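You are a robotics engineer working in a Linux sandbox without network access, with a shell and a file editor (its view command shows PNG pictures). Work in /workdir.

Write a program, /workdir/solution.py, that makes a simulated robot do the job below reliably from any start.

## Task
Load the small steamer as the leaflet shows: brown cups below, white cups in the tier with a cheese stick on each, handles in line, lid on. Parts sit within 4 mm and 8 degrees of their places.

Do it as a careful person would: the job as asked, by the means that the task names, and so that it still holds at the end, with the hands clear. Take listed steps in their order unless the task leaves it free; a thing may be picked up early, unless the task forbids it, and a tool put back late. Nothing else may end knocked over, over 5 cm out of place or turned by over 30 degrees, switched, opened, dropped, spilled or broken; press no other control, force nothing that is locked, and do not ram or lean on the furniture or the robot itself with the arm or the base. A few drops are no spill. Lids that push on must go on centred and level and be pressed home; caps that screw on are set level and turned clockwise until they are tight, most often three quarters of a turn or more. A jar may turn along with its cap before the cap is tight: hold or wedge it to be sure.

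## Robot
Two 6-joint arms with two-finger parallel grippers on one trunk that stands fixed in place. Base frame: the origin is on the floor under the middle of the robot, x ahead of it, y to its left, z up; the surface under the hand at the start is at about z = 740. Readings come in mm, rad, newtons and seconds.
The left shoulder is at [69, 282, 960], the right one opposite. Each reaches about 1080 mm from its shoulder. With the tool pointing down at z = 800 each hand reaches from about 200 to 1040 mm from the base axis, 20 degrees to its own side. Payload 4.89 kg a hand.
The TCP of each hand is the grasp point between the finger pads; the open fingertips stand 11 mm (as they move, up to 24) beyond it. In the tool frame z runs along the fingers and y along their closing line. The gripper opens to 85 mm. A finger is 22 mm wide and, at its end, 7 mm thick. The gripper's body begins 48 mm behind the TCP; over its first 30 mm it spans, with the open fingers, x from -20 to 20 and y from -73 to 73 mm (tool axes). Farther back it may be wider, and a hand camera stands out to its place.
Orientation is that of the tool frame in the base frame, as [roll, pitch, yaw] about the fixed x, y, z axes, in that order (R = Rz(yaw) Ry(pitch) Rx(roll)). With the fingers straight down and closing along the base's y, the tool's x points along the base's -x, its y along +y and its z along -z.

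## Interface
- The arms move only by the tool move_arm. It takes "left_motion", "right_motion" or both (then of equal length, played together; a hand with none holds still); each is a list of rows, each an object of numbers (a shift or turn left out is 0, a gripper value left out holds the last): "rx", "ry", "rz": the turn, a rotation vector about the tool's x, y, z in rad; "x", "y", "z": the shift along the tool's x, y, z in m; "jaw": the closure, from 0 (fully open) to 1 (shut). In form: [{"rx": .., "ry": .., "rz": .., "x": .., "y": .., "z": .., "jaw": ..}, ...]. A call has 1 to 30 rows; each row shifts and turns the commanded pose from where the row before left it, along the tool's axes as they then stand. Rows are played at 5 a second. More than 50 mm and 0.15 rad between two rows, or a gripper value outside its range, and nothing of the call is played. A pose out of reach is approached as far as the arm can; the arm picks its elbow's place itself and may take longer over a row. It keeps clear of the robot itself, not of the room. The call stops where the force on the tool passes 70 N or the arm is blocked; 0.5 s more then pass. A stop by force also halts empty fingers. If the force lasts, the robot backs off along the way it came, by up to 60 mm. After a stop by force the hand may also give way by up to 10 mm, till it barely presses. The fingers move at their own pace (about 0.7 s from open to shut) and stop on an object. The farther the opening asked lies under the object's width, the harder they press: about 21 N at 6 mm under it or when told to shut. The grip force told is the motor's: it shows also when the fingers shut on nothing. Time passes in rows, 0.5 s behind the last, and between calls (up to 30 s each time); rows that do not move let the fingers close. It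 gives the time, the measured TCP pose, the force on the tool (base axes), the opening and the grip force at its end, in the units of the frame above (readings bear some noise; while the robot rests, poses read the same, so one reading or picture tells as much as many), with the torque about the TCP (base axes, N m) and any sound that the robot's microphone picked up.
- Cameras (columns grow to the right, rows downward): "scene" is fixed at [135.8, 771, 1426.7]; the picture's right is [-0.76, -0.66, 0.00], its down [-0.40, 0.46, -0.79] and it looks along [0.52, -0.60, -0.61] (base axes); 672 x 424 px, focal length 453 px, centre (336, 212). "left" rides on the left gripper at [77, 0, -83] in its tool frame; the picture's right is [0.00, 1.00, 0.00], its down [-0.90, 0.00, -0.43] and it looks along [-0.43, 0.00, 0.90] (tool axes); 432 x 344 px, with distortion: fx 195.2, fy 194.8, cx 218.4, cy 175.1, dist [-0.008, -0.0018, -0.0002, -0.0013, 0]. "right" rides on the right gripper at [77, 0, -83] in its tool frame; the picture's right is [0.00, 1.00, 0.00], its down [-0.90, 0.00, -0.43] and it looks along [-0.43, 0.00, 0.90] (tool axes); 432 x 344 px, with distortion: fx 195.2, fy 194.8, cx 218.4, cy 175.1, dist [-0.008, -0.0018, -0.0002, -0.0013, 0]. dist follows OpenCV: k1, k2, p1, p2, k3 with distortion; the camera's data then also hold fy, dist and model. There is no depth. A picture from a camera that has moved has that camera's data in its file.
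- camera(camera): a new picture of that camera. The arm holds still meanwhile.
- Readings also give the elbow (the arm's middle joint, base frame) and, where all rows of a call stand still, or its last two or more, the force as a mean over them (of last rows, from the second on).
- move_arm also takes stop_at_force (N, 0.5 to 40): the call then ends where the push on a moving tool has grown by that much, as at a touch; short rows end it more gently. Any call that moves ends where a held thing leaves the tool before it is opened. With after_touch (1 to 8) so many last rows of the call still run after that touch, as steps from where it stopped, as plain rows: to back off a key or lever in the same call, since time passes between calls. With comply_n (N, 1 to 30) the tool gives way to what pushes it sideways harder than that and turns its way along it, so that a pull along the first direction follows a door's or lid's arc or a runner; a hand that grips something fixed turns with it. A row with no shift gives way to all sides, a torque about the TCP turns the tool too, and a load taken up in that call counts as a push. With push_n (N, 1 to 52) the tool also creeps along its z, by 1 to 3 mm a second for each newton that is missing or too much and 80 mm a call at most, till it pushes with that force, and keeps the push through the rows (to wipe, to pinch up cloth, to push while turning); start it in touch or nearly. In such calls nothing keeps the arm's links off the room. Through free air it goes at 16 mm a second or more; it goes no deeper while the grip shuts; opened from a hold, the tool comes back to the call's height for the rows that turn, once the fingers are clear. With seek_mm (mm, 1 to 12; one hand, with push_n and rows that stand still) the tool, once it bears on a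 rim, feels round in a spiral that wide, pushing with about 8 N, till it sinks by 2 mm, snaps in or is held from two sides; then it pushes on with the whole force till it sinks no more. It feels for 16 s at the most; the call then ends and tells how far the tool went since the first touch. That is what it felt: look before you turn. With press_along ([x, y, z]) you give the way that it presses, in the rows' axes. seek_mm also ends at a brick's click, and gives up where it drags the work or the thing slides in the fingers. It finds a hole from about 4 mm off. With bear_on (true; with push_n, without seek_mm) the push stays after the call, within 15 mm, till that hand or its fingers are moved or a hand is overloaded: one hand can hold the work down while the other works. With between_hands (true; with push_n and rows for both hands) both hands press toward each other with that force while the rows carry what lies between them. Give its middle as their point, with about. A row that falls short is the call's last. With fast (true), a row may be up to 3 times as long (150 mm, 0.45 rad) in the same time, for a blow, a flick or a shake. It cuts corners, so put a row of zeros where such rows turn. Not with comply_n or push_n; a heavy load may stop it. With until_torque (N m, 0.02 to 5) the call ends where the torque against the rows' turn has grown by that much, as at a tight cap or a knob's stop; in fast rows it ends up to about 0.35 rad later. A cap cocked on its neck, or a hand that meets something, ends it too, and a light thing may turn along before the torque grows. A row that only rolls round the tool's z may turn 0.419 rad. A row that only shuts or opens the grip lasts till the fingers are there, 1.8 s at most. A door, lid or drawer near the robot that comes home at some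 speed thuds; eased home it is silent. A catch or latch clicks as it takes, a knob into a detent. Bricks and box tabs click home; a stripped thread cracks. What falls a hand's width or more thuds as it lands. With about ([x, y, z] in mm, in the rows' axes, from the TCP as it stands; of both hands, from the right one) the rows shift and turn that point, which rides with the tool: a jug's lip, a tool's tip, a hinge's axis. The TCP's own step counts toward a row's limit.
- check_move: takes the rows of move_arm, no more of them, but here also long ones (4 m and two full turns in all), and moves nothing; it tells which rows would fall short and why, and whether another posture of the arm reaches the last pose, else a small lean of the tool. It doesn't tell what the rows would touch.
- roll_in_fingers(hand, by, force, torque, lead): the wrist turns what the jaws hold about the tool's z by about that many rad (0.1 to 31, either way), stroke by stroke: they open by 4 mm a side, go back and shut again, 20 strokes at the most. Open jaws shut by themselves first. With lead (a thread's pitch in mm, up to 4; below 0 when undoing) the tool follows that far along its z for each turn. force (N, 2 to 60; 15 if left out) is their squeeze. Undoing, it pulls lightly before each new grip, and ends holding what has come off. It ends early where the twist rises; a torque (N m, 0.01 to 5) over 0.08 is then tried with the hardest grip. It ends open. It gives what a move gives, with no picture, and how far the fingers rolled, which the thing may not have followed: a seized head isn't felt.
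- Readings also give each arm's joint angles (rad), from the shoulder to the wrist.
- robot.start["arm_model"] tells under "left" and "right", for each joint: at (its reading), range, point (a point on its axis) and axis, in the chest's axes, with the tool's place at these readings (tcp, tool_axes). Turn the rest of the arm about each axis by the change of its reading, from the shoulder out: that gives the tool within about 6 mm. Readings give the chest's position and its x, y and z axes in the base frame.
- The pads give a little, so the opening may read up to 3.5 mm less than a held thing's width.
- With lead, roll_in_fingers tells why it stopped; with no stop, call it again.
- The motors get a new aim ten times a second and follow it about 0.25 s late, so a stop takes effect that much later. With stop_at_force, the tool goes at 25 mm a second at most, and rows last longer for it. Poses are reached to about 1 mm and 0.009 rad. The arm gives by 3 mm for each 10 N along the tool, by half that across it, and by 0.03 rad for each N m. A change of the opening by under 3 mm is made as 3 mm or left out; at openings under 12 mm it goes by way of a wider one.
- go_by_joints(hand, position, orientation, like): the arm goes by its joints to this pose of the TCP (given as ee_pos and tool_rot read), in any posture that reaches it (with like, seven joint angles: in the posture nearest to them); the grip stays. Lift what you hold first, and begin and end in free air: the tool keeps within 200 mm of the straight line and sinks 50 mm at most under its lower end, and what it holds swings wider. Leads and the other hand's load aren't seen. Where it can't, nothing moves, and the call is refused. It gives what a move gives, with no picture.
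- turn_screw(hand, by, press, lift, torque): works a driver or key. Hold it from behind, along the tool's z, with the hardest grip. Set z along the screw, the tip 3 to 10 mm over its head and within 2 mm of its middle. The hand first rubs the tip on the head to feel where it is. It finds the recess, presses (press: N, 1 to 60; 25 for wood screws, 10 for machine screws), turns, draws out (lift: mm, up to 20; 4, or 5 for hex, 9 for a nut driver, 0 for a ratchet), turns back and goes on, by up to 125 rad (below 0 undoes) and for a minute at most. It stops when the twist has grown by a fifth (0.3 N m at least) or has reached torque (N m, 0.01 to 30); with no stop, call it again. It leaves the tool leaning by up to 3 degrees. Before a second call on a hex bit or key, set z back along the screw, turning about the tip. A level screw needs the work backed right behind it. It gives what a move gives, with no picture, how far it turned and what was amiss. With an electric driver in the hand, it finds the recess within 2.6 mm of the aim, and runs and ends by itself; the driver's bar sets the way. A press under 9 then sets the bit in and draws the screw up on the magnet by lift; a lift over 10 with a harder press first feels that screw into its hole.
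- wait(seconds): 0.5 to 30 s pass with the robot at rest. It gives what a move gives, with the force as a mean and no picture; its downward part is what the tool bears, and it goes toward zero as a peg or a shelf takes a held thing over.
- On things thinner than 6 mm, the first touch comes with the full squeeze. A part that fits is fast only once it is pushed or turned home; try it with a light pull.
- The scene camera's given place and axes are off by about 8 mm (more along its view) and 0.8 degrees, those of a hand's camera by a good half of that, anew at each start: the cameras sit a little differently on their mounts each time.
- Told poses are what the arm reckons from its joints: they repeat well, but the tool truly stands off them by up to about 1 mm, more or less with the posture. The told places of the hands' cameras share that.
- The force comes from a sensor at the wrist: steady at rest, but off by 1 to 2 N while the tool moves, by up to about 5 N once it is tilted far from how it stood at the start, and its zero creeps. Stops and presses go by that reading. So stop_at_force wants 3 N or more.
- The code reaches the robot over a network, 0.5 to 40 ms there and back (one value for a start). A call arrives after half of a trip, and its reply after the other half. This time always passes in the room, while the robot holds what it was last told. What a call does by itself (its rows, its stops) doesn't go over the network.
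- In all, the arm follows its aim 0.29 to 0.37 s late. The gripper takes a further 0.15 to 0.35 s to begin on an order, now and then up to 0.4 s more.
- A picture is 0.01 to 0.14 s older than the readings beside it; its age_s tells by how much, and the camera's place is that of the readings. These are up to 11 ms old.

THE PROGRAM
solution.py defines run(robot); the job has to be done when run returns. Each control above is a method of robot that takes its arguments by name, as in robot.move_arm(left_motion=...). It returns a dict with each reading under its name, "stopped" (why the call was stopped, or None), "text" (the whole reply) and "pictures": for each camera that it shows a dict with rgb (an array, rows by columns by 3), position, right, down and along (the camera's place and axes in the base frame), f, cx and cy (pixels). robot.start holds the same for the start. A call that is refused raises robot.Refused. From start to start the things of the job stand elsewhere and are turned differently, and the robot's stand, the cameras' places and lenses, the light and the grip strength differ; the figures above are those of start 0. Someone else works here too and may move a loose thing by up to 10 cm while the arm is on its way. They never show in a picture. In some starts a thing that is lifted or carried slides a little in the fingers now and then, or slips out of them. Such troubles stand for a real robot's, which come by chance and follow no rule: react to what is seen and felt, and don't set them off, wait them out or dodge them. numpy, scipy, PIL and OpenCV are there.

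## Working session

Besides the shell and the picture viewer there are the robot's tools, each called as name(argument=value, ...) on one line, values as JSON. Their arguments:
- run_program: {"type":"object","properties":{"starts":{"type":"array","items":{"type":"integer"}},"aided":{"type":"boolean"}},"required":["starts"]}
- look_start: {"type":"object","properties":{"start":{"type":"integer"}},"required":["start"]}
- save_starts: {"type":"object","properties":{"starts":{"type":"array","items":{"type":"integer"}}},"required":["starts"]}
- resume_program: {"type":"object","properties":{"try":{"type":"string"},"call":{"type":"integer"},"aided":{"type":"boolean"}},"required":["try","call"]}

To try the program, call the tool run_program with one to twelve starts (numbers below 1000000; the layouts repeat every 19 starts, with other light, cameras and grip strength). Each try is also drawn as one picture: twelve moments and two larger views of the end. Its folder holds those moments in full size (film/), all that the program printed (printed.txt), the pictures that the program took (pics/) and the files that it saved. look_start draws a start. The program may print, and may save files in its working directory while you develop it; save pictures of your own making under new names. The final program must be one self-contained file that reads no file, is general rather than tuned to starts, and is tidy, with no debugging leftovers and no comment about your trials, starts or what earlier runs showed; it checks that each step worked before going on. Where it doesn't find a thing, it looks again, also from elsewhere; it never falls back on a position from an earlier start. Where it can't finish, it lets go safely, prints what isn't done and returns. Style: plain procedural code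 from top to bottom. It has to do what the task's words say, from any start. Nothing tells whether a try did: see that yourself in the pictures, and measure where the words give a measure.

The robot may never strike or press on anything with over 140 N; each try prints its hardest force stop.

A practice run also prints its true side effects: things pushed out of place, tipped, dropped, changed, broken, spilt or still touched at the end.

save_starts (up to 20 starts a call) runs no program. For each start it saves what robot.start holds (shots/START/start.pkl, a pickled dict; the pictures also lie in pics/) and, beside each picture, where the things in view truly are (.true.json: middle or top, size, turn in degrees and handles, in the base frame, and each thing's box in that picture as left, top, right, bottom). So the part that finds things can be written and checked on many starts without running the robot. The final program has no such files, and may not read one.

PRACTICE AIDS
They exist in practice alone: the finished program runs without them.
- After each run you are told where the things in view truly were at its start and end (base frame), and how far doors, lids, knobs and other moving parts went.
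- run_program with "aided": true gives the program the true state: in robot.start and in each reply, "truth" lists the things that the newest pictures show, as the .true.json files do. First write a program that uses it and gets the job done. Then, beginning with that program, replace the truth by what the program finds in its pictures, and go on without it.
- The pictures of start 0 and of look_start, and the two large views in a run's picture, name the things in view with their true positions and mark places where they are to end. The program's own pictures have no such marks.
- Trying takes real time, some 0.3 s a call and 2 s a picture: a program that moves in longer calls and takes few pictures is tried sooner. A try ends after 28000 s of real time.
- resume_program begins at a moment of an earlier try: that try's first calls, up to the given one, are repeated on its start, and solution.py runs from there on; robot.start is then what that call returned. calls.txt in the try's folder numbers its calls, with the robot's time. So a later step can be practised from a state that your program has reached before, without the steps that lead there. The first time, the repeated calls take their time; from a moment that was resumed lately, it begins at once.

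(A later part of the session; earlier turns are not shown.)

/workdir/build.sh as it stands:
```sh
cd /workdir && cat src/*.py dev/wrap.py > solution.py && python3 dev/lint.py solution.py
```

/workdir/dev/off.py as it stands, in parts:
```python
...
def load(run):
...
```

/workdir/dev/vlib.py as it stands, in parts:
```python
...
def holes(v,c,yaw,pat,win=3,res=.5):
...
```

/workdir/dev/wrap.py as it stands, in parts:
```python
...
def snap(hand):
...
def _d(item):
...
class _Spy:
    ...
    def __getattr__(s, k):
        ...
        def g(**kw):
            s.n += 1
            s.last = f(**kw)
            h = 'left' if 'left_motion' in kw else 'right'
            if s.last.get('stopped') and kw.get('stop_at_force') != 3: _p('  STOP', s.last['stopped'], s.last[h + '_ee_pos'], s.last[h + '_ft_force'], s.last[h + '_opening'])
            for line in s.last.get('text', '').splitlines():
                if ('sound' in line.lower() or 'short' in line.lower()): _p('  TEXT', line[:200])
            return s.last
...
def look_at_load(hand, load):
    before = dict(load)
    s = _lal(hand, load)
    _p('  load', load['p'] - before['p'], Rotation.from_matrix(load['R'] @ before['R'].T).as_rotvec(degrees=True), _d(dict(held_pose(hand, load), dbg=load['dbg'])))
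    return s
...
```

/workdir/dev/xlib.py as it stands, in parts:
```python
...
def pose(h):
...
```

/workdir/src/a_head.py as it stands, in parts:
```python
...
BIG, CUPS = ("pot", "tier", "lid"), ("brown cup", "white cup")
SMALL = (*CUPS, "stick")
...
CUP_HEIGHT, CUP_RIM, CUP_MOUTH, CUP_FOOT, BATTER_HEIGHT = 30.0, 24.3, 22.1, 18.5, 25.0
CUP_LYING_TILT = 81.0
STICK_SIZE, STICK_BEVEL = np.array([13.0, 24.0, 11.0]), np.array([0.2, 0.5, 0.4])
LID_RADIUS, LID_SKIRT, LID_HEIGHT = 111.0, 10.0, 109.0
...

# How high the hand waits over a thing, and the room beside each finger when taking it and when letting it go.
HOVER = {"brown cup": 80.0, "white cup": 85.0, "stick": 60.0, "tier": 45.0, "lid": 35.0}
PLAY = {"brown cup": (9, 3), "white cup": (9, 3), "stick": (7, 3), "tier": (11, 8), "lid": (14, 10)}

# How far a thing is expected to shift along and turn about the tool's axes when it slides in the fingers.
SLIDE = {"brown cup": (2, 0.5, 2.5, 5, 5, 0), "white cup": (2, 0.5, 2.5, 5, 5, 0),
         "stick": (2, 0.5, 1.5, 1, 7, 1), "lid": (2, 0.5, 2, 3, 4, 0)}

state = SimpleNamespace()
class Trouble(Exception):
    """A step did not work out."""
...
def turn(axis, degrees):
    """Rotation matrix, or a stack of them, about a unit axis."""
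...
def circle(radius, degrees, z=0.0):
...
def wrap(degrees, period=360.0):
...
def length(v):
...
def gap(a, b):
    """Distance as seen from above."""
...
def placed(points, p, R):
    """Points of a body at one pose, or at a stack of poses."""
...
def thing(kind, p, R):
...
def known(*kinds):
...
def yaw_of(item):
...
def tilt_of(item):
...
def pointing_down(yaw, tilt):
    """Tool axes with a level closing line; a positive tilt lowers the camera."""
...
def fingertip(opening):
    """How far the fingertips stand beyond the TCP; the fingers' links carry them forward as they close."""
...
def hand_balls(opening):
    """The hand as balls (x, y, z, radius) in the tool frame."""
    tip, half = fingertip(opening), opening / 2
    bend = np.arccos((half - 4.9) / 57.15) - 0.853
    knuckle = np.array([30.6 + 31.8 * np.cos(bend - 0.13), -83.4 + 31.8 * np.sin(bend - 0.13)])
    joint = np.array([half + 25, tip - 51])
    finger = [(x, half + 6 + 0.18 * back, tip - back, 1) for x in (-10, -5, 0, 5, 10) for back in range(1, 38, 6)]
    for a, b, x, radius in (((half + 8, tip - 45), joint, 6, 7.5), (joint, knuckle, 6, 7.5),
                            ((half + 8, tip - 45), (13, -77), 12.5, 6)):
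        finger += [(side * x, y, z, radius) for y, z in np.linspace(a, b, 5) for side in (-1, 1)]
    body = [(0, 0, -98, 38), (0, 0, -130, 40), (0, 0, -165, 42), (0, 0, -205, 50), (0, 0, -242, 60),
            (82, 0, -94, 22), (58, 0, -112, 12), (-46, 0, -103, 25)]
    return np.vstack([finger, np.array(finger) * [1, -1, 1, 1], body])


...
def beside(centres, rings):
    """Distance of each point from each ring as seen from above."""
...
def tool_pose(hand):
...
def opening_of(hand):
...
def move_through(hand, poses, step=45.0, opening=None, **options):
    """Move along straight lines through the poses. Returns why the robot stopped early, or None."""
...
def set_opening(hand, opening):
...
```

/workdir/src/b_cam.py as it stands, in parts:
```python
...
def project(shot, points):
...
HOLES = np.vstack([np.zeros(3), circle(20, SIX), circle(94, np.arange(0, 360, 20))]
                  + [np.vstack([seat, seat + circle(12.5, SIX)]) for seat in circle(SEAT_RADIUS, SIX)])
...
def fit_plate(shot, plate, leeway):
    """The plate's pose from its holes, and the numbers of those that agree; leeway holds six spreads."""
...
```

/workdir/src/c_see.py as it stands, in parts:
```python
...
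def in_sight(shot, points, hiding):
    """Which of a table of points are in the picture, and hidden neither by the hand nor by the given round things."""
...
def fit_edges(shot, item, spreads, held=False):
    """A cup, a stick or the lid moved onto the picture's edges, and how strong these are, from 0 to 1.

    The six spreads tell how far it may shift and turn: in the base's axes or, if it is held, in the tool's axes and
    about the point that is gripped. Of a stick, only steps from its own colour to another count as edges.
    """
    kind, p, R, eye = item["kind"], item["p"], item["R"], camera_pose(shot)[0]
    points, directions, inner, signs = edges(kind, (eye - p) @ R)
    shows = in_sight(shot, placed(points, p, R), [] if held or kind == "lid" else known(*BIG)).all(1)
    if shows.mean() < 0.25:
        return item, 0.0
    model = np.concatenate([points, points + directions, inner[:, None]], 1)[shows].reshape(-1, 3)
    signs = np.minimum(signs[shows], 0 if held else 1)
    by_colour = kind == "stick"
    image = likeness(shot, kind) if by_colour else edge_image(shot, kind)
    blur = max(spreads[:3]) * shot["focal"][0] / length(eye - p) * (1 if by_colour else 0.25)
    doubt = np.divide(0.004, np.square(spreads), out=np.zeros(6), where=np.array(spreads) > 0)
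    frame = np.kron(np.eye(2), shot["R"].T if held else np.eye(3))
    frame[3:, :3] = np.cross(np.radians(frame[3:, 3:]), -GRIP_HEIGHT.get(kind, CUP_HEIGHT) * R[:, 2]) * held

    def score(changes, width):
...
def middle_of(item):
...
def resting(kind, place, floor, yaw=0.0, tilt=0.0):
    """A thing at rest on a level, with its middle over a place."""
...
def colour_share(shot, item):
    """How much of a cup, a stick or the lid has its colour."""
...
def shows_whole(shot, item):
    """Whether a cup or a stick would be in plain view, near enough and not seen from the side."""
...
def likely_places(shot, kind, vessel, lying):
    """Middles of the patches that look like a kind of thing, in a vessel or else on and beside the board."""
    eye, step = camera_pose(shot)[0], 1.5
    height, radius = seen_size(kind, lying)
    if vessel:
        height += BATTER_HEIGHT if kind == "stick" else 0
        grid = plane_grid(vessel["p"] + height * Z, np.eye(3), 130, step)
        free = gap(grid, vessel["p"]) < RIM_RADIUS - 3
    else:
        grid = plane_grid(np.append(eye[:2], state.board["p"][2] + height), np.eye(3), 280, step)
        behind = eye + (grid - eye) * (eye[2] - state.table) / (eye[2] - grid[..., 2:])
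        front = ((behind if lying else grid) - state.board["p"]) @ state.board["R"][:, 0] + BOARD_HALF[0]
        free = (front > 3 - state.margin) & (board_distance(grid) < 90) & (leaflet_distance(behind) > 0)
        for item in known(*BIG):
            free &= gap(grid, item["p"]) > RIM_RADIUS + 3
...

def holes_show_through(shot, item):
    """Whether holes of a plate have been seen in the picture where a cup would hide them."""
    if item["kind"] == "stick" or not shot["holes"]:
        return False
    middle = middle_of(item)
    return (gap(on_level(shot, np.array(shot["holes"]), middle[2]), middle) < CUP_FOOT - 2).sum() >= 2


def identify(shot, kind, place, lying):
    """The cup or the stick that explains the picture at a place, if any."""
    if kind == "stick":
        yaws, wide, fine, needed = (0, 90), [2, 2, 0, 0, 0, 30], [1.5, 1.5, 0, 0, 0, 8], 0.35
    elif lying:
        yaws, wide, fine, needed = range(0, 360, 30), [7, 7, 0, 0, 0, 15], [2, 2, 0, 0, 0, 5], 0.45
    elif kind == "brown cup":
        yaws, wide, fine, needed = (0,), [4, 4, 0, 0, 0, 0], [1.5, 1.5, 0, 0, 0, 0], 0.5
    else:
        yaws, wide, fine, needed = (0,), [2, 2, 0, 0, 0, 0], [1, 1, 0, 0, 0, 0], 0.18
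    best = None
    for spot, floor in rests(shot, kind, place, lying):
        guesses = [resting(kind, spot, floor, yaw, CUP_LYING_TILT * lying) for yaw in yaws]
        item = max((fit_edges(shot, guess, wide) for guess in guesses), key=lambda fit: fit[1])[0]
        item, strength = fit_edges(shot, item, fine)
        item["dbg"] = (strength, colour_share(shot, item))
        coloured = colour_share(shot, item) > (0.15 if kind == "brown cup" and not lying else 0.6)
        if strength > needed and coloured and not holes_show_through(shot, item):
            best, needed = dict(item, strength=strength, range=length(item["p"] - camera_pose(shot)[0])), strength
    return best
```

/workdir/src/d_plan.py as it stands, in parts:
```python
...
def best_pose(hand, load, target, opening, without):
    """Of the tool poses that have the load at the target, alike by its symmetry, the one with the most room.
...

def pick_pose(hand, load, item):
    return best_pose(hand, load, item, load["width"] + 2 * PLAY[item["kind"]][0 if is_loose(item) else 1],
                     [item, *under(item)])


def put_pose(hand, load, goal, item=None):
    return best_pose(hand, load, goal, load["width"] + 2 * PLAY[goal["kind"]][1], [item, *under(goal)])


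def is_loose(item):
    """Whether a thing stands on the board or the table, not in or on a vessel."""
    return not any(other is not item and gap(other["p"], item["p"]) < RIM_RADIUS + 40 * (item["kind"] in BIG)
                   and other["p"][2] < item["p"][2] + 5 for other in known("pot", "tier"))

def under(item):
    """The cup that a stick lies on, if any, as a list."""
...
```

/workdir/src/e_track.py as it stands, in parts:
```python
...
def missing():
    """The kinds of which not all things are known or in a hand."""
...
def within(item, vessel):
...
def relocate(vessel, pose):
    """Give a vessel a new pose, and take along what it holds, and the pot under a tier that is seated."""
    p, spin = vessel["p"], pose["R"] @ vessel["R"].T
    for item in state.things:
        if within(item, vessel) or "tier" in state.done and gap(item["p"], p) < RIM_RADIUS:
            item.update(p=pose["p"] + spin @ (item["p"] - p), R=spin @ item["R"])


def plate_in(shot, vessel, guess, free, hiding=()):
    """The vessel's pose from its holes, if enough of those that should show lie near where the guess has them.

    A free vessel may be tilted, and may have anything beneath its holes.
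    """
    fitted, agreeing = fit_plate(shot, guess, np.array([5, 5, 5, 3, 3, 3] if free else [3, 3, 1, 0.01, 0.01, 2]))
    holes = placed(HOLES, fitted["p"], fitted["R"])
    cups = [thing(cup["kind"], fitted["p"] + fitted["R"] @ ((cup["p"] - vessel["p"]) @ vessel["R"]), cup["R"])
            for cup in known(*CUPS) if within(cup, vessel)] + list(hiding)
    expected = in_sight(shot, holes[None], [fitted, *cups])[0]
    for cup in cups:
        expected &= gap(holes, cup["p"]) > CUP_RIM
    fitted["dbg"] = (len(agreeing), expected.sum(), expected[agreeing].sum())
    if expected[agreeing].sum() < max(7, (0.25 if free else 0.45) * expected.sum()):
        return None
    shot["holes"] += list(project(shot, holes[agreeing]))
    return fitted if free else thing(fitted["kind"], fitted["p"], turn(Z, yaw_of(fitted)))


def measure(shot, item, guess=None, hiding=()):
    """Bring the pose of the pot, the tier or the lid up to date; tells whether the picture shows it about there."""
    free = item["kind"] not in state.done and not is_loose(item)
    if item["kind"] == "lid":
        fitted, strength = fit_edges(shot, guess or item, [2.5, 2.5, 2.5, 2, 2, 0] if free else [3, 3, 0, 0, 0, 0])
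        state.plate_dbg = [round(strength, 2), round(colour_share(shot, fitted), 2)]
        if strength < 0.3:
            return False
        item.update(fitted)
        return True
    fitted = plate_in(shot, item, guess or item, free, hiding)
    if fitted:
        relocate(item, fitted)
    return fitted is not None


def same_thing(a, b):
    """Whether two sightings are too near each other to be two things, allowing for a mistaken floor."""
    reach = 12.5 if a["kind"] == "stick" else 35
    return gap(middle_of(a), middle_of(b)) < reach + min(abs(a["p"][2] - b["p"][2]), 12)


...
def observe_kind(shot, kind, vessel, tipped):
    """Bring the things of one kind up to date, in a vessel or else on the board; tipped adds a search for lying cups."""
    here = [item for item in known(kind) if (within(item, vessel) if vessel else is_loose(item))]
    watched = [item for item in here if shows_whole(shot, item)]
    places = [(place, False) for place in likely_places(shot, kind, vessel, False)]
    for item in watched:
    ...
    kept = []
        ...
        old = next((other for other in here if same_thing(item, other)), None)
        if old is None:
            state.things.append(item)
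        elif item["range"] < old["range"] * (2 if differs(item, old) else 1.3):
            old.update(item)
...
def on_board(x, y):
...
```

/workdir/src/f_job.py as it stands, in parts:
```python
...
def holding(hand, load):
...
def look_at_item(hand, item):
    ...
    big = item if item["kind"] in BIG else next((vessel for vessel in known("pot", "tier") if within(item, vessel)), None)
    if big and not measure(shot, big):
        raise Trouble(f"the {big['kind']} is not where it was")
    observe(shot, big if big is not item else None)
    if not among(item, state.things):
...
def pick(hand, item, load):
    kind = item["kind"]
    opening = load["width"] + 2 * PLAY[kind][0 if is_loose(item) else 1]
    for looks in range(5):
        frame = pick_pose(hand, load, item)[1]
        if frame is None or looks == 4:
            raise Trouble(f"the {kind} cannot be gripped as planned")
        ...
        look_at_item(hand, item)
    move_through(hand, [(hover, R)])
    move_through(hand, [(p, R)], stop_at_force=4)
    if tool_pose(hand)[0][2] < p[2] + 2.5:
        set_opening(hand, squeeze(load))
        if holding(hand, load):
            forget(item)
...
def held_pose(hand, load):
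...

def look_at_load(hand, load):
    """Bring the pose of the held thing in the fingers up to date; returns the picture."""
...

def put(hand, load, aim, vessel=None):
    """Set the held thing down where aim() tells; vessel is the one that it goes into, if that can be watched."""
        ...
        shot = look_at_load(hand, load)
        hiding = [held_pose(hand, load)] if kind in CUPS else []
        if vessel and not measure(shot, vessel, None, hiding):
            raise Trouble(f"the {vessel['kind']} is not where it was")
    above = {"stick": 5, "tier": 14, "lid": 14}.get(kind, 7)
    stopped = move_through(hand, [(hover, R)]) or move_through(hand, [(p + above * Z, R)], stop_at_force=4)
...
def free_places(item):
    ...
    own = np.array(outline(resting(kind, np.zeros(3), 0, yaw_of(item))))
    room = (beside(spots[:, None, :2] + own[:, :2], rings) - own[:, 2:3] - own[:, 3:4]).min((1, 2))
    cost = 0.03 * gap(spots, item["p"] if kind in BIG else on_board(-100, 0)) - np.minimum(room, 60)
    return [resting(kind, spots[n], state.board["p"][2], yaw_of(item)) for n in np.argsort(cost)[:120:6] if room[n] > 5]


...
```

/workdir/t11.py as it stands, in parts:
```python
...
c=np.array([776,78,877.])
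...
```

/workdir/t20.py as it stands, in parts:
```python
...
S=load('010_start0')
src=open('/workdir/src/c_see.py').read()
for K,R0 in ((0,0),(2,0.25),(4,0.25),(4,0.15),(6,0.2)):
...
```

```bash
cd /workdir && python - <<'EOF'
s=open('src/a_head.py').read()
s=s.replace("np.array([13.0, 24.0, 11.0]), np.array([0.2, 0.5, 0.4])","np.array([13.0, 24.0, 11.0]), 0.35")
s=s.replace('"stick": (2, 0.5, 1.5, 1, 7, 1)','"stick": (2, 0.5, 2, 1, 3, 1)')
open('src/a_head.py','w').write(s)
s=open('src/f_job.py').read()
a=s.index("def look_at_load"); b=s.index("def put(")
s=s[:a]+'''def find_in_fingers(shot, item):
    """The pose of a held cup, stick or lid: the expected one, unless the picture clearly tells of another."""
    nudged, least = fit_edges(shot, item, STEADY, held=True)
    slid = item
    for share in (1, 0.5):
        slid, strength = fit_edges(shot, slid, share * np.array(SLIDE[item["kind"]]), held=True)
    state.load_dbg = [least, strength]
    if strength > least + 0.15:
        return slid if strength > 0.25 else None
    if least < 0.15:
        return None
    return nudged if length(middle_of(nudged) - middle_of(item)) > 2 else item


def look_at_load(hand, load):
    """Bring the pose of the held thing in the fingers up to date; returns the picture."""
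    if not holding(hand, load):
        raise Trouble(f"the {load['kind']} has slipped out")
    shot, item = snap(hand), held_pose(hand, load)
    fitted = plate_in(shot, item, item, True) if load["kind"] == "tier" else find_in_fingers(shot, item)
    if fitted is None:
        raise Trouble(f"the {load['kind']} does not show in the fingers")
    load.update(p=(fitted["p"] - shot["p"]) @ shot["R"], R=shot["R"].T @ fitted["R"])
    return shot


'''+s[b:]
open('src/f_job.py','w').write(s)
s=open('src/a_head.py').read()
s=s.replace('''# How far a thing is expected to shift along and turn about the tool's axes when it slides in the fingers.
''','''# How far a held thing may be shifted along and turned about the tool's axes: as it is gripped, and after a slide.
STEADY = (0.6, 0.4, 0.6, 0.7, 0.7, 0)
''')
open('src/a_head.py','w').write(s)
s=open('src/e_track.py').read()
s=s.replace('''    p, spin = vessel["p"], pose["R"] @ vessel["R"].T
''','''    p, spin = vessel["p"], Rotation.from_matrix(pose["R"] @ vessel["R"].T).as_matrix()
''')
open('src/e_track.py','w').write(s)
s=open('dev/wrap.py').read()
s=s.replace("_d(dict(held_pose(hand, load), dbg=load['dbg'])))","_d(dict(held_pose(hand, load), dbg=state.plate_dbg if load['kind'] == 'tier' else state.load_dbg)))\n    load['dbg'] = 1")
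s=s.replace("s.last['stopped'], s.last[h","s.last['stopped'][11:55], s.last[h")
open('dev/wrap.py','w').write(s)
EOF
cat > t26.py <<'EOF'
exec(open('/workdir/dev/off.py').read())
import copy
S=load(sys.argv[1])
_id=identify
def identify(shot,kind,place,lying):
    r=_id(shot,kind,place,lying)
    if kind=='white cup' and gap(place,known('tier')[0]['p'])<120: print('  identify',place,lying,r and (r['p'],round(r['strength'],2),round(colour_share(shot,r),2),shows_whole(shot,r)))
    return r
for i in map(int,sys.argv[2:]):
    s=S[i]; state.mount=s['mount']; state.things=copy.deepcopy(s['things']); state.done=s['done']; state.held=None; s['holes']=[]
    v=known('tier')[0]; print(i,measure(s,v),len(s['holes']))
    observe_kind(s,'white cup',v,True)
    print([c['p'] for c in known('white cup') if within(c,v)])
EOF
python t26.py 012_start1 63 65
```

```text
63 True 27
  identify [926.98 106.61 900.64] False None
  identify [884.84  77.82 891.64] True None
  identify [966.46  76.51 891.64] True (array([952.22,  90.39, 888.91]), np.float64(0.47), np.float32(1.0), np.False_)
  identify [932.16 151.6  891.64] True (array([945.19, 131.06, 888.91]), np.float64(0.61), np.float32(0.99), np.True_)
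  identify [944.69   9.71 891.64] True (array([928.09,  32.38, 888.91]), np.float64(0.77), np.float32(1.0), np.False_)
  identify [852.54  82.29 891.64] True (array([855.2 ,  74.2 , 888.91]), np.float64(0.57), np.float32(1.0), np.False_)
  identify [966.   114.56 891.64] True (array([956.93, 108.03, 888.91]), np.float64(0.58), np.float32(0.99), np.True_)
  identify [966.95  40.43 891.64] True (array([928.08,  32.29, 888.91]), np.float64(0.76), np.float32(1.0), np.False_)
  identify [873.38 108.41 891.64] True (array([902.42, 104.95, 888.91]), np.float64(0.66), np.float32(1.0), np.True_)
  identify [903.89 175.7  891.64] True None
[array([902.42, 104.95, 888.91]), array([945.19, 131.06, 888.91])]
65 True 57
  identify [926.14 107.51 900.65] False (array([926.07, 107.62, 870.65]), np.float64(0.52), np.float32(1.0), np.True_)
  identify [831.62  -2.72 891.65] True (array([827.91,  19.29, 888.92]), np.float64(0.63), np.float32(1.0), np.True_)
  identify [872.94  74.56 891.65] True (array([886.82,  76.65, 888.92]), np.float64(0.5), np.float32(1.0), np.True_)
  identify [965.11  77.28 891.65] True (array([940.45,  57.7 , 888.92]), np.float64(0.46), np.float32(1.0), np.True_)
  identify [783.03  79.07 891.65] True (array([783.37,  68.58, 888.92]), np.float64(0.58), np.float32(1.0), np.False_)
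  identify [829.69 157.49 891.65] True (array([822.14, 162.24, 888.92]), np.float64(0.61), np.float32(1.0), np.False_)
  identify [922.42 156.35 891.65] True None
  identify [920.25  -1.51 891.65] True (array([919.13,  12.76, 888.92]), np.float64(0.55), np.float32(1.0), np.True_)
  identify [799.29  15.77 891.65] True None
  identify [797.06 138.79 891.65] True (array([813.35, 123.79, 888.92]), np.float64(0.57), np.float32(1.0), np.False_)
  identify [862.73 175.46 891.65] True None
  identify [780.83  45.15 891.65] True (array([783.77,  62.35, 888.92]), np.float64(0.58), np.float32(1.0), np.False_)
  identify [777.65 112.   891.65] True (array([792.18, 106.85, 888.92]), np.float64(0.6), np.float32(1.0), np.False_)
[array([926.07, 107.62, 870.65]), array([827.91,  19.29, 888.92]), array([919.13,  12.76, 888.92]), array([886.82,  76.65, 888.92])]
```

```bash
cd /workdir && cat > t27.py <<'EOF'
exec(open('/workdir/dev/off.py').read())
import copy
out={0:[],1:[]}
_e=edges
for run in sys.argv[1:]:
  S=load(run)
  for i,s in enumerate(S[:83]):
    if 'tier' not in s['done'] or s['held'] or not s['truth']: continue
    state.mount=s['mount']; state.things=copy.deepcopy(s['things']); state.done=s['done']; state.held=None; s['holes']=[]
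    v=known('tier')[0]
    for t in s['truth']:
        if 'white' in t['name'] and t['tilt']<5 and gap(t['centre'],v['p'])<100 and t['centre'][2]<890:
            it=thing('white cup',[*t['centre'][:2],870.6],np.eye(3))
            if shows_whole(s,it):
                for m in (0,1):
                    def edges(k,e):
                        r=_e(k,e); r[3]=np.minimum(r[3],m); return r
                    g=dict(it,p=it['p']+[1.5,-1.5,0])
                    f,st=fit_edges(s,g,[2,2,0,0,0,0]); f,st=fit_edges(s,f,[1,1,0,0,0,0])
                    out[m].append([gap(f['p'],it['p']),st,i])
for m in out:
    L=np.array(out[m]); print(m,len(L),np.percentile(L[:,0],[50,90,100]),np.percentile(L[:,1],[0,5,20,50]), L[np.argsort(L[:,1])[:4]].ravel())
EOF
python t27.py 012_start0 012_start1 012_start2
```

```text
0 46 [0.85 1.43 2.3 ] [0.42 0.45 0.54 0.6 ] [ 2.3   0.42 59.    1.5   0.43 55.    1.66  0.45 49.    1.51  0.46 55.  ]
1 46 [0.73 1.25 1.76] [0.16 0.3  0.45 0.54] [ 0.6   0.16 63.    1.    0.24 52.    0.25  0.28 43.    0.95  0.37 59.  ]
```

```bash
cd /workdir && python - <<'EOF'
s=open('src/c_see.py').read()
s=s.replace("signs = np.minimum(signs[shows], 0 if held else 1)","signs = np.minimum(signs[shows], not held and is_loose(item))")
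s=s.replace("""    about the point that is gripped. Of a stick, only steps from its own colour to another count as edges.
""","""    about the point that is gripped. Of a stick, only steps from its own colour to another count as edges. A white
    cup's rim is the brighter side only on the board.
""")
a=s.index("def holes_show_through"); b=s.index("def identify")
s=s[:a]+'''def hides_holes(shot, item):
    """Whether the holes that were seen and missed in a picture of a plate agree with a cup that stands or lies on it."""
    body = np.vstack([circle(CUP_FOOT - 2, np.arange(0, 360, 30), 2), circle(CUP_RIM - 2, np.arange(0, 360, 30), 28)])
    hull = cv2.convexHull(project(shot, placed(body, item["p"], item["R"])).astype(np.float32))
    behind = [seen for pixel, seen in shot["holes"] if cv2.pointPolygonTest(hull, pixel, False) > 0]
    if tilt_of(item) > 45:
        return len(behind) >= 2 and not any(behind)
    return sum(behind) < 2


'''+s[b:]
s=s.replace('''[1, 1, 0, 0, 0, 0], 0.18''','''[1, 1, 0, 0, 0, 0], 0.2''')
s=s.replace('''        if strength > needed and coloured and not holes_show_through(shot, item):''','''        if strength > needed and coloured and (kind != "white cup" or is_loose(item) or hides_holes(shot, item)):''')
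open('src/c_see.py','w').write(s)
s=open('src/e_track.py').read()
s=s.replace('''    expected = in_sight(shot, holes[None], [fitted, *cups])[0]
    for cup in cups:
        expected &= gap(holes, cup["p"]) > CUP_RIM
''','''    expected = in_sight(shot, holes[None], [fitted, *cups])[0]
    for cup in cups:
        expected &= gap(holes, cup["p"]) > CUP_RIM
''')
s=s.replace('''    shot["holes"] += list(project(shot, holes[agreeing]))
''','''    shot["holes"] = [(tuple(pixel), number in agreeing) for number, pixel in enumerate(project(shot, holes))]
''')
open('src/e_track.py','w').write(s)
EOF
python t26.py 012_start1 63 65 67 69 | grep -v None
```

```text
63 True 67
  identify [926.98 106.61 900.64] False (array([927.09, 107.39, 870.64]), np.float64(0.63), np.float32(1.0), np.True_)
[array([927.09, 107.39, 870.64])]
65 True 67
  identify [926.14 107.51 900.65] False (array([926.09, 107.62, 870.65]), np.float64(0.53), np.float32(1.0), np.True_)
[array([926.09, 107.62, 870.65])]
67 True 67
  identify [926.9  107.09 900.83] False (array([926.58, 106.9 , 870.83]), np.float64(0.53), np.float32(1.0), np.False_)
[array([926.54, 106.71, 870.83])]
69 True 67
  identify [927.08 107.11 900.61] False (array([926.67, 106.74, 870.61]), np.float64(0.57), np.float32(1.0), np.True_)
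[array([926.67, 106.74, 870.61])]
```

```bash
cd /workdir && cat > t28.py <<'EOF'
exec(open('/workdir/dev/off.py').read())
S=load('012_start0')
for i in (68,70,71,72,77):
    s=S[i]; print(i,s['opening'],s['p'],[(t['centre'],t['yaw'],t['tilt']) for t in s['truth'] if 'stick' in t['name'] and t['centre'][0]<600])
    print('    ',[(t['p'],round(yaw_of(t))) for t in s['things'] if t['kind']=='stick' and t['p'][0]<600])
EOF
python t28.py; grep "^\[337" runs/012_start0/trace.txt | cut -c150-; rm v.png; D=1 python t18.py 012_start0 2 2 71 77
```

```text
68 27.7 [534.4 112.3 838.7] [([553.0, 200.0, 757.0], -11.0, 0), ([533.0, 112.0, 757.0], -27.0, 0), ([515.0, 198.0, 757.0], -102.0, 0)]
     [(array([553.56, 198.99, 752.  ]), -12), (array([509.09, 204.57, 740.  ]), 80), (array([534.22, 112.08, 752.  ]), -25)]
70 18.3 [773.2 138.3 982.5] [([553.0, 200.0, 757.0], -11.0, 0), ([515.0, 198.0, 757.0], -102.0, 0)]
     [(array([553.56, 198.99, 752.  ]), -12), (array([509.09, 204.57, 740.  ]), 80)]
71 27.7 [553.3 198.3 839.5] [([553.0, 200.0, 757.0], -11.0, 0), ([515.0, 198.0, 757.0], -102.0, 0)]
     [(array([553.56, 198.99, 752.  ]), -12), (array([509.09, 204.57, 740.  ]), 80)]
72 12.9 [775.9  17.  982.5] [([519.0, 197.0, 757.0], -103.0, 0)]
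     [(array([515.31, 197.99, 752.  ]), 78)]
77 26.5 [514.3 198.8 839.5] [([519.0, 197.0, 757.0], -103.0, 0)]
     [(array([515.31, 197.99, 752.  ]), 78)]
ne, as far along as the tool got [552.4, 200.2, 781.3] [0.6, 0.1, 0.6] 27.7
```

View /workdir/v.png

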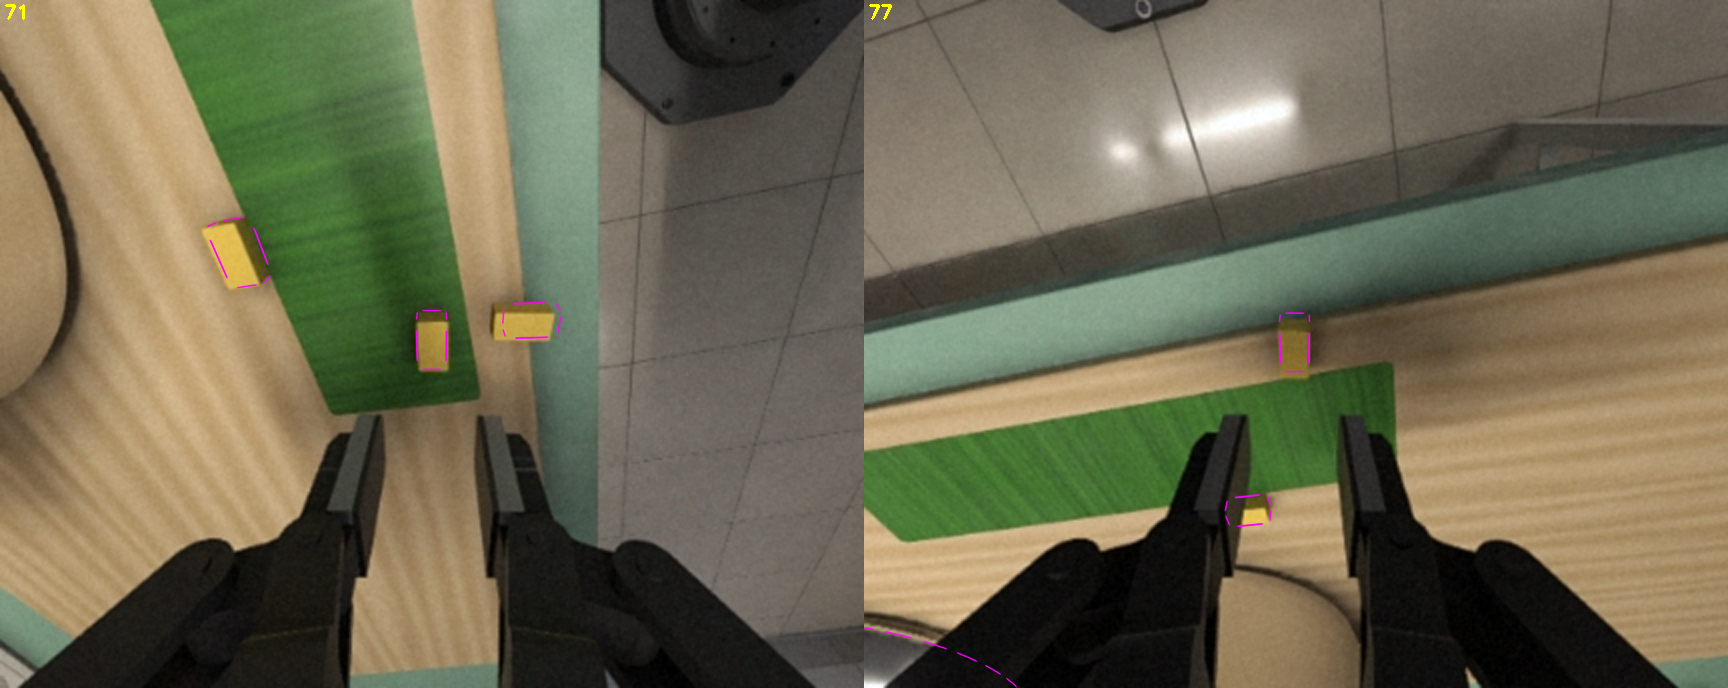

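```bash
cd /workdir && head -5 dev/x[1-7].py | cut -c1-150; sed -n 1,45p dev/xlib.py | cut -c1-160
```

```text
==> dev/x1.py <==
def run(robot):
    S['robot']=robot; note(robot.start)
    try:
        h='left'
        r=go(h,[700,330,1050],ori(0,0)); print(r['text']); print(list(r))

==> dev/x2.py <==
def run(robot):
    S['robot']=robot; note(robot.start)
    T={t['name']:t for t in robot.start['truth'][::-1]}
    pot=np.array(T['small steamer pot']['centre']); pot[2]=820
    tier=np.array(T['small steamer tier']['centre']); tier[2]=755

==> dev/x3.py <==
def tr(*names):
    r=S['robot'].camera(camera='scene')
    for t in r['truth']:
        if any(n in t['name'] for n in names): print('    TRUE',t['name'],t['centre'],t['yaw'],t['tilt'],t['foot_top_z'])
def wait(h):

==> dev/x4.py <==

def run(robot):
    state.robot, state.reading = robot, robot.start
    state.shoulder = {h: np.add(robot.start["arm_model"][h]["point"][0], robot.start["chest position"]) for h in HANDS}
    state.mount = {h: told_mount(h) for h in HANDS}

==> dev/x5.py <==

def run(robot):
    state.robot, state.reading = robot, robot.start
    state.shoulder = {h: np.add(robot.start["arm_model"][h]["point"][0], robot.start["chest position"]) for h in HANDS}
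    state.mount = {h: told_mount(h) for h in HANDS}

==> dev/x6.py <==

def run(robot):
    state.robot, state.reading = robot, robot.start
    state.shoulder = {h: np.add(robot.start["arm_model"][h]["point"][0], robot.start["chest position"]) for h in HANDS}
    state.mount = {h: told_mount(h) for h in HANDS}

==> dev/x7.py <==


def run(robot):
    state.robot, state.reading = robot, robot.start
    state.shoulder = {h: np.add(robot.start["arm_model"][h]["point"][0], robot.start["chest position"]) for h in HANDS}
import numpy as np, pickle, time
from scipy.spatial.transform import Rotation as Ro
np.set_printoptions(precision=2,suppress=True,linewidth=200)
S={}
LOG=[]
def note(r):
    S['r']=r
    return r
def pose(h):
    r=S['r']; return np.array(r[h+'_ee_pos'],float), Ro.from_euler('xyz',r[h+'_tool_rot']).as_matrix()
def ori(yaw=0,tilt=0,roll=0):
    return Ro.from_euler('z',yaw,degrees=True).as_matrix()@Ro.from_euler('y',-tilt,degrees=True).as_matrix()@Ro.from_euler('x',roll,degrees=True).as_matrix()@np
def rows_to(p,R,p1,R1,step=45,turn=.14):
    rv=Ro.from_matrix(R.T@R1).as_rotvec()
    n=max(1,int(np.ceil(max(np.linalg.norm(p1-p)/step,np.linalg.norm(rv)/turn))))
    out=[];Rk=R
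    for k in range(n):
        t=Rk.T@(p1-p)/n/1000
        out.append(dict(x=t[0],y=t[1],z=t[2],rx=rv[0]/n,ry=rv[1]/n,rz=rv[2]/n))
        Rk=Rk@Ro.from_rotvec(rv/n).as_matrix()
    return [{k:float(v) for k,v in o.items()} for o in out]
def go(h,p1,R1=None,w=None,step=45,verbose=True,**kw):
    p,R=pose(h); p1=np.array(p1,float)
    if R1 is None: R1=R
    rows=rows_to(p,R,p1,R1,step)
    if w is not None:
        for o in rows: o['jaw']=float(np.clip(1-w/85,0,1))
    for i in range(0,len(rows),30):
        r=note(S['robot'].move_arm(**{h+'_motion':rows[i:i+30]},**kw))
    p,R=pose(h)
    if verbose: print(h,'to',p1,'err',p-p1,np.degrees(Ro.from_matrix(R@R1.T).as_rotvec()),'open',r[h+'_opening'],'F',r[h+'_ft_force'],'M',r[h+'_moment'],'g',r[h
    return r
def jaw(h,w):
    r=note(S['robot'].move_arm(**{h+'_motion':[dict(jaw=float(np.clip(1-w/85,0,1)))]}))
    print(h,'jaw',w,'open',r[h+'_opening'],'g',r[h+'_grip_force'],'F',r[h+'_ft_force'],'t',r['time_s'])
    return r
def snap(c,tag=''):
    r=S['robot'].camera(camera=c)
    e={k:v for k,v in S['r'].items() if k!='pictures'}
    e.update({k:v for k,v in r.items() if k!='pictures'})
    e['pic']=r['pictures'][c]; e['cam']=c; e['tag']=tag
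    LOG.append(e)
    return r
def save():
    pickle.dump(LOG,open('log.pkl','wb'))
```

```bash
cd /workdir && cat > dev/x8.py <<'EOF'


def run(robot):
    state.robot, state.reading = robot, robot.start
    h = 'left'
    R = pointing_down(90, 0)
    for opening in (27, 60):
        move_through(h, [(np.array([400, 250, 900.]), R)], 45, opening)
        x = 479 - opening / 2 - 20
        out = []
        for depth in (2.5, 4, 6, 8, 11, 14, 18, 22, 27, 33, 40):
            z = 740 - depth + fingertip(opening)
            move_through(h, [(np.array([x, 250, z]), R)])
            st = move_through(h, [(np.array([x + 22, 250, z]), R)], 0.8, stop_at_force=3)
            p = tool_pose(h)[0]
            out.append((depth, round(p[0] + opening_of(h) / 2, 1), bool(st), round(p[2] - z, 1)))
            x = p[0] - 12
            move_through(h, [(np.array([x, 250, z]), R)])
        print(opening, opening_of(h), ' '.join(f'{d}:{v}{"" if s else "?"}' for d, v, s, _ in out))
        move_through(h, [(np.array([400, 250, 900.]), R)])
EOF
cat src/a_head.py dev/x8.py > solution.py
```

```text
(no output)
```

run_program(starts=[0], aided=true)

```text
start 0: the program ran to its end; ended at 129 s after 70 calls; force stops 0; side effects: none; picture: runs/013_start0/film.png
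truly, at the start (base frame, mm): small steamer pot middle [776.0, 78.0, 814.0], turned -90.0 degrees; small steamer tier middle [779.0, 393.0, 785.0], turned -68.0 degrees; small steamer lid middle [779.0, -227.0, 806.0], turned -90.0 degrees; brown batter cup middle [551.0, 323.0, 767.0], turned -90.0 degrees; white batter cup middle [554.0, -128.0, 767.0], turned -50.0 degrees; cheese stick middle [553.0, 200.0, 757.0], turned -11.0 degrees; brown batter cup middle [531.0, 422.0, 767.0], turned -95.0 degrees; white batter cup middle [516.0, -242.0, 767.0], turned 36.0 degrees; cheese stick middle [618.0, 147.0, 757.0], turned -2.0 degrees; brown batter cup middle [515.0, 507.0, 767.0], turned -131.0 degrees; white batter cup middle [522.0, -331.0, 767.0], turned -92.0 degrees; cheese stick middle [533.0, 112.0, 757.0], turned -27.0 degrees; brown batter cup middle [629.0, 323.0, 767.0], turned -90.0 degrees; white batter cup middle [627.0, -107.0, 767.0], turned 85.0 degrees; cheese stick middle [515.0, 198.0, 757.0], turned -102.0 degrees; brown batter cup middle [629.0, 403.0, 767.0], turned -90.0 degrees
truly, at the end (base frame, mm): small steamer pot middle [776.0, 78.0, 814.0], turned -90.0 degrees; small steamer tier middle [779.0, 393.0, 785.0], turned -68.0 degrees; small steamer lid middle [779.0, -227.0, 806.0], turned -90.0 degrees; brown batter cup middle [551.0, 323.0, 767.0], turned -90.0 degrees; white batter cup middle [554.0, -128.0, 767.0], turned -50.0 degrees; cheese stick middle [553.0, 200.0, 757.0], turned -11.0 degrees; brown batter cup middle [531.0, 422.0, 767.0], turned -95.0 degrees; white batter cup middle [516.0, -242.0, 767.0], turned 36.0 degrees; cheese stick middle [618.0, 147.0, 757.0], turned -2.0 degrees; brown batter cup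 middle [515.0, 507.0, 767.0], turned -131.0 degrees; white batter cup middle [522.0, -331.0, 767.0], turned -92.0 degrees; cheese stick middle [533.0, 112.0, 757.0], turned -27.0 degrees; brown batter cup middle [629.0, 323.0, 767.0], turned -90.0 degrees; white batter cup middle [627.0, -107.0, 767.0], turned 85.0 degrees; cheese stick middle [515.0, 198.0, 757.0], turned -102.0 degrees; brown batter cup middle [629.0, 403.0, 767.0], turned -90.0 degrees
27 27.3 2.5:471.6 4:470.4 6:466.6 8:463.4 11:463.0 14:462.6 18:462.8 22:462.4 27:462.6 33:462.0 40:457.8
60 60.1 2.5:470.2 4:471.4 6:467.0 8:463.8 11:462.6 14:462.8 18:462.8 22:462.6 27:462.6 33:461.6 40:460.4
```

```bash
cd /workdir && cat > dev/x8.py <<'EOF'


def run(robot):
    state.robot, state.reading = robot, robot.start
    h = 'left'
    opening = 55
    for ang in (0, 25, 45, 65, 90, -25):
        R = pointing_down(90 - ang, 0)
        move_through(h, [(np.array([400, 250, 900.]), R)], 45, opening)
        c, s_ = np.cos(np.radians(ang)), abs(np.sin(np.radians(ang)))
        balls = hand_balls(opening)
        x = 479 - opening / 2 * c - 24
        out = []
        for depth in (3, 10, 20, 30, 38, 45, 52, 60):
            z = 740 - depth + fingertip(opening)
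            move_through(h, [(np.array([x, 250, z]), R)])
            st = move_through(h, [(np.array([x + 23, 250, z]), R)], 0.8, stop_at_force=3)
            p = tool_pose(h)[0]
            q = placed(balls[:, :3], np.array([0, 0, z]), R)
            dz = np.maximum(q[:, 2] - 740, 0)
            ok = dz < balls[:, 3]
            model = (q[ok, 0] + np.sqrt(balls[ok, 3] ** 2 - dz[ok] ** 2)).max()
            out.append(f'{depth}:{478 - p[0]:.1f}{"" if st else "?"}/{model:.1f}')
            x = p[0] - 14
            move_through(h, [(np.array([x, 250, z]), R)])
        print(ang, opening_of(h), ' '.join(out))
        move_through(h, [(np.array([400, 250, 900.]), R)])
EOF
cat src/a_head.py dev/x8.py > solution.py
```

```text
(no output)
```

run_program(starts=[0], aided=true)

```text
start 0: the program ran to its end; ended at 293 s after 156 calls; force stops 0; side effects: none; picture: runs/014_start0/film.png
truly, at the start (base frame, mm): small steamer pot middle [776.0, 78.0, 814.0], turned -90.0 degrees; small steamer tier middle [779.0, 393.0, 785.0], turned -68.0 degrees; small steamer lid middle [779.0, -227.0, 806.0], turned -90.0 degrees; brown batter cup middle [551.0, 323.0, 767.0], turned -90.0 degrees; white batter cup middle [554.0, -128.0, 767.0], turned -50.0 degrees; cheese stick middle [553.0, 200.0, 757.0], turned -11.0 degrees; brown batter cup middle [531.0, 422.0, 767.0], turned -95.0 degrees; white batter cup middle [516.0, -242.0, 767.0], turned 36.0 degrees; cheese stick middle [618.0, 147.0, 757.0], turned -2.0 degrees; brown batter cup middle [515.0, 507.0, 767.0], turned -131.0 degrees; white batter cup middle [522.0, -331.0, 767.0], turned -92.0 degrees; cheese stick middle [533.0, 112.0, 757.0], turned -27.0 degrees; brown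 batter cup middle [629.0, 323.0, 767.0], turned -90.0 degrees; white batter cup middle [627.0, -107.0, 767.0], turned 85.0 degrees; cheese stick middle [515.0, 198.0, 757.0], turned -102.0 degrees; brown batter cup middle [629.0, 403.0, 767.0], turned -90.0 degrees
truly, at the end (base frame, mm): small steamer pot middle [776.0, 78.0, 814.0], turned -90.0 degrees; small steamer tier middle [779.0, 393.0, 785.0], turned -68.0 degrees; small steamer lid middle [779.0, -227.0, 806.0], turned -90.0 degrees; brown batter cup middle [551.0, 323.0, 767.0], turned -90.0 degrees; white batter cup middle [554.0, -128.0, 767.0], turned -50.0 degrees; cheese stick middle [553.0, 200.0, 757.0], turned -11.0 degrees; brown batter cup middle [531.0, 422.0, 767.0], turned -95.0 degrees; white batter cup middle [516.0, -242.0, 767.0], turned 36.0 degrees; cheese stick middle [618.0, 147.0, 757.0], turned -2.0 degrees; brown batter cup middle [515.0, 507.0, 767.0], turned -131.0 degrees; white batter cup middle [522.0, -331.0, 767.0], turned -92.0 degrees; cheese stick middle [533.0, 112.0, 757.0], turned -27.0 degrees; brown batter cup middle [629.0, 323.0, 767.0], turned -90.0 degrees; white batter cup middle [627.0, -107.0, 767.0], turned 85.0 degrees; cheese stick middle [515.0, 198.0, 757.0], turned -102.0 degrees; brown batter cup middle [629.0, 403.0, 767.0], turned -90.0 degrees
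0 55.4 3:32.6/34.7 10:41.7/35.8 20:42.8/37.9 30:43.4/39.0 38:44.4/41.2 45:56.7/57.0 52:61.8/60.0 60:63.1/61.9
25 55.4 3:35.7/35.8 10:41.7/36.7 20:42.1/38.7 30:42.3/39.7 38:43.5/41.6 45:54.2/54.6 52:61.0/57.6 60:62.2/59.3
45 55.4 3:34.0/31.9 10:35.5/32.7 20:35.9/34.2 30:36.1/34.9 38:36.5/36.5 45:49.3/45.9 52:52.5/48.9 60:53.4/50.1
65 55.4 3:26.3/24.3 10:26.3/24.8 20:26.4/25.7 30:26.4/26.1 38:28.3/27.0 45:30.9/32.3 52:38.0/35.1 60:38.5/35.7
90 55.4 3:12.7/11.0 10:12.8/11.0 20:12.9/11.0 30:13.0/11.0 38:12.9/11.0 45:15.9/18.5 52:17.1/18.5 60:18.5/18.5
-25 55.4 3:37.8/35.8 10:41.7/36.7 20:41.9/38.7 30:42.1/39.7 38:43.2/41.6 45:57.1/54.6 52:61.0/57.6 60:62.3/59.3
```

```bash
cd /workdir && python - <<'EOF'
s=open('src/a_head.py').read()
s=s.replace('''    finger = [(x, half + 6 + 0.18 * back, tip - back, 1) for x in (-10, -5, 0, 5, 10) for back in range(1, 38, 6)]
    for a, b, x, radius in (((half + 8, tip - 45), joint, 6, 7.5), (joint, knuckle, 6, 7.5),
''','''    finger = [(x, half + 6, tip - 1, 1) for x in (-10, -5, 0, 5, 10)]
    for back in range(7, 38, 6):
        finger += [(x, half + out, tip - back, 1) for x, out in ((-10, 6), (-6, 13), (0, 13), (6, 13), (10, 6))]
    for a, b, x, radius in (((half + 8, tip - 45), joint, 7.5, 7.5), (joint, knuckle, 7.5, 7.5),
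''')
s=s.replace("# How high the hand waits over a thing, and the room beside each finger when taking it and when letting it go.",
"# How high the hand waits over a thing, and the room between it and each open finger: ample, and least.")
open('src/a_head.py','w').write(s)

s=open('src/d_plan.py').read()
a=s.index("def pick_pose"); b=s.index("def put_pose")
s=s[:a]+'''def pick_pose(hand, load, item):
    """As best_pose, with the opening to use; the fingers open wide only where there is room for that."""
    best = (np.inf, None, None)
    for play, handicap in zip(PLAY[item["kind"]], (0, 0.3)):
        if handicap < best[0]:
            opening = load["width"] + 2 * play
            cost, frame = best_pose(hand, load, item, opening, [item, *under(item)])
            if cost + handicap < best[0] and (handicap or is_loose(item)):
                best = (cost + handicap, frame, opening)
    return best


'''+s[b:]
open('src/d_plan.py','w').write(s)

s=open('src/f_job.py').read()
s=s.replace('''    opening = load["width"] + 2 * PLAY[kind][0 if is_loose(item) else 1]
    for looks in range(5):
        frame = pick_pose(hand, load, item)[1]
''','''    for looks in range(5):
        _, frame, opening = pick_pose(hand, load, item)
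''')
s=s.replace('''    move_through(hand, [(hover, R)])
    move_through(hand, [(p, R)], stop_at_force=4)
''','''    move_through(hand, [(hover, R)])
    if abs(opening_of(hand) - opening) > 2.5:
        set_opening(hand, opening)
    move_through(hand, [(p, R)], stop_at_force=4)
''')
s=s.replace('''    if big and not measure(shot, big):
        raise Trouble(f"the {big['kind']} is not where it was")
''','''    if big:
        confirm(shot, big)
''')
s=s.replace('''        hiding = [held_pose(hand, load)] if kind in CUPS else []
        if vessel and not measure(shot, vessel, None, hiding):
            raise Trouble(f"the {vessel['kind']} is not where it was")
''','''        if vessel:
            confirm(shot, vessel, [held_pose(hand, load)] if kind in CUPS else [])
''')
s=s.replace('''    room = (beside(spots[:, None, :2] + own[:, :2], rings) - own[:, 2:3] - own[:, 3:4]).min((1, 2))
    cost = 0.03 * gap(spots, item["p"] if kind in BIG else on_board(-100, 0)) - np.minimum(room, 60)
    return [resting(kind, spots[n], state.board["p"][2], yaw_of(item)) for n in np.argsort(cost)[:120:6] if room[n] > 5]
''','''    room = (beside(spots[:, None, :2] + own[:, :2], rings) - own[:, 2:3] - own[:, 3:4]).min(1)
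    towering = 0.5 * np.maximum(rings[:, 4] - state.board["p"][2] - CUP_HEIGHT, 0) * (kind in SMALL)
    cost = 0.03 * gap(spots, item["p"] if kind in BIG else on_board(-100, 0)) - np.minimum((room - towering).min(1), 50)
    best = [n for n in np.argsort(cost) if room[n].min() > 5][:120:6]
    return [resting(kind, spots[n], state.board["p"][2], yaw_of(item)) for n in best]
''')
open('src/f_job.py','w').write(s)

s=open('src/e_track.py').read()
a=s.index("def plate_in"); b=s.index("def measure")
s=s[:a]+'''def holes_in_sight(shot, vessel, pose, hiding):
    """Which holes would show if the vessel, with the cups in it, were at a pose."""
    holes = placed(HOLES, pose["p"], pose["R"])
    cups = [thing(cup["kind"], pose["p"] + pose["R"] @ ((cup["p"] - vessel["p"]) @ vessel["R"]), cup["R"])
            for cup in known(*CUPS) if within(cup, vessel)] + list(hiding)
    shown = in_sight(shot, holes[None], [pose, *cups])[0]
    for cup in cups:
        shown &= gap(holes, cup["p"]) > CUP_RIM
    return shown


def plate_in(shot, vessel, guess, free, hiding=()):
    """The vessel's pose from its holes, if enough of those that should show lie near where the guess has them.

    A free vessel may be tilted, and may have anything beneath its holes.
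    """
    fitted, agreeing = fit_plate(shot, guess, np.array([5, 5, 5, 3, 3, 3] if free else [3, 3, 1, 0.01, 0.01, 2]))
    expected = holes_in_sight(shot, vessel, fitted, hiding)
    fitted["dbg"] = (len(agreeing), expected.sum(), expected[agreeing].sum())
    if expected[agreeing].sum() < max(7, (0.25 if free else 0.45) * expected.sum()):
        return None
    pixels = project(shot, placed(HOLES, fitted["p"], fitted["R"]))
    shot["holes"] = [(tuple(pixel), number in agreeing) for number, pixel in enumerate(pixels)]
    return fitted if free else thing(fitted["kind"], fitted["p"], turn(Z, yaw_of(fitted)))


'''+s[b:]
s=s.replace('''def same_thing(a, b):''','''def confirm(shot, item, hiding=()):
    """Measure the pot, the tier or the lid; it is no trouble if too little of a plate shows to tell."""
    hidden = item["kind"] != "lid" and holes_in_sight(shot, item, item, hiding).sum() < 14
    if not measure(shot, item, None, hiding) and not hidden:
        raise Trouble(f"the {item['kind']} is not where it was")


def same_thing(a, b):''')
s=s.replace('''        if old is None:
            state.things.append(item)
        elif item["range"]''','''        if old is None and (not vessel or kind in missing()):
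            state.things.append(item)
        elif old and item["range"]''')
open('src/e_track.py','w').write(s)
EOF
sh build.sh
```

```text
unused: [] lines 1622
```

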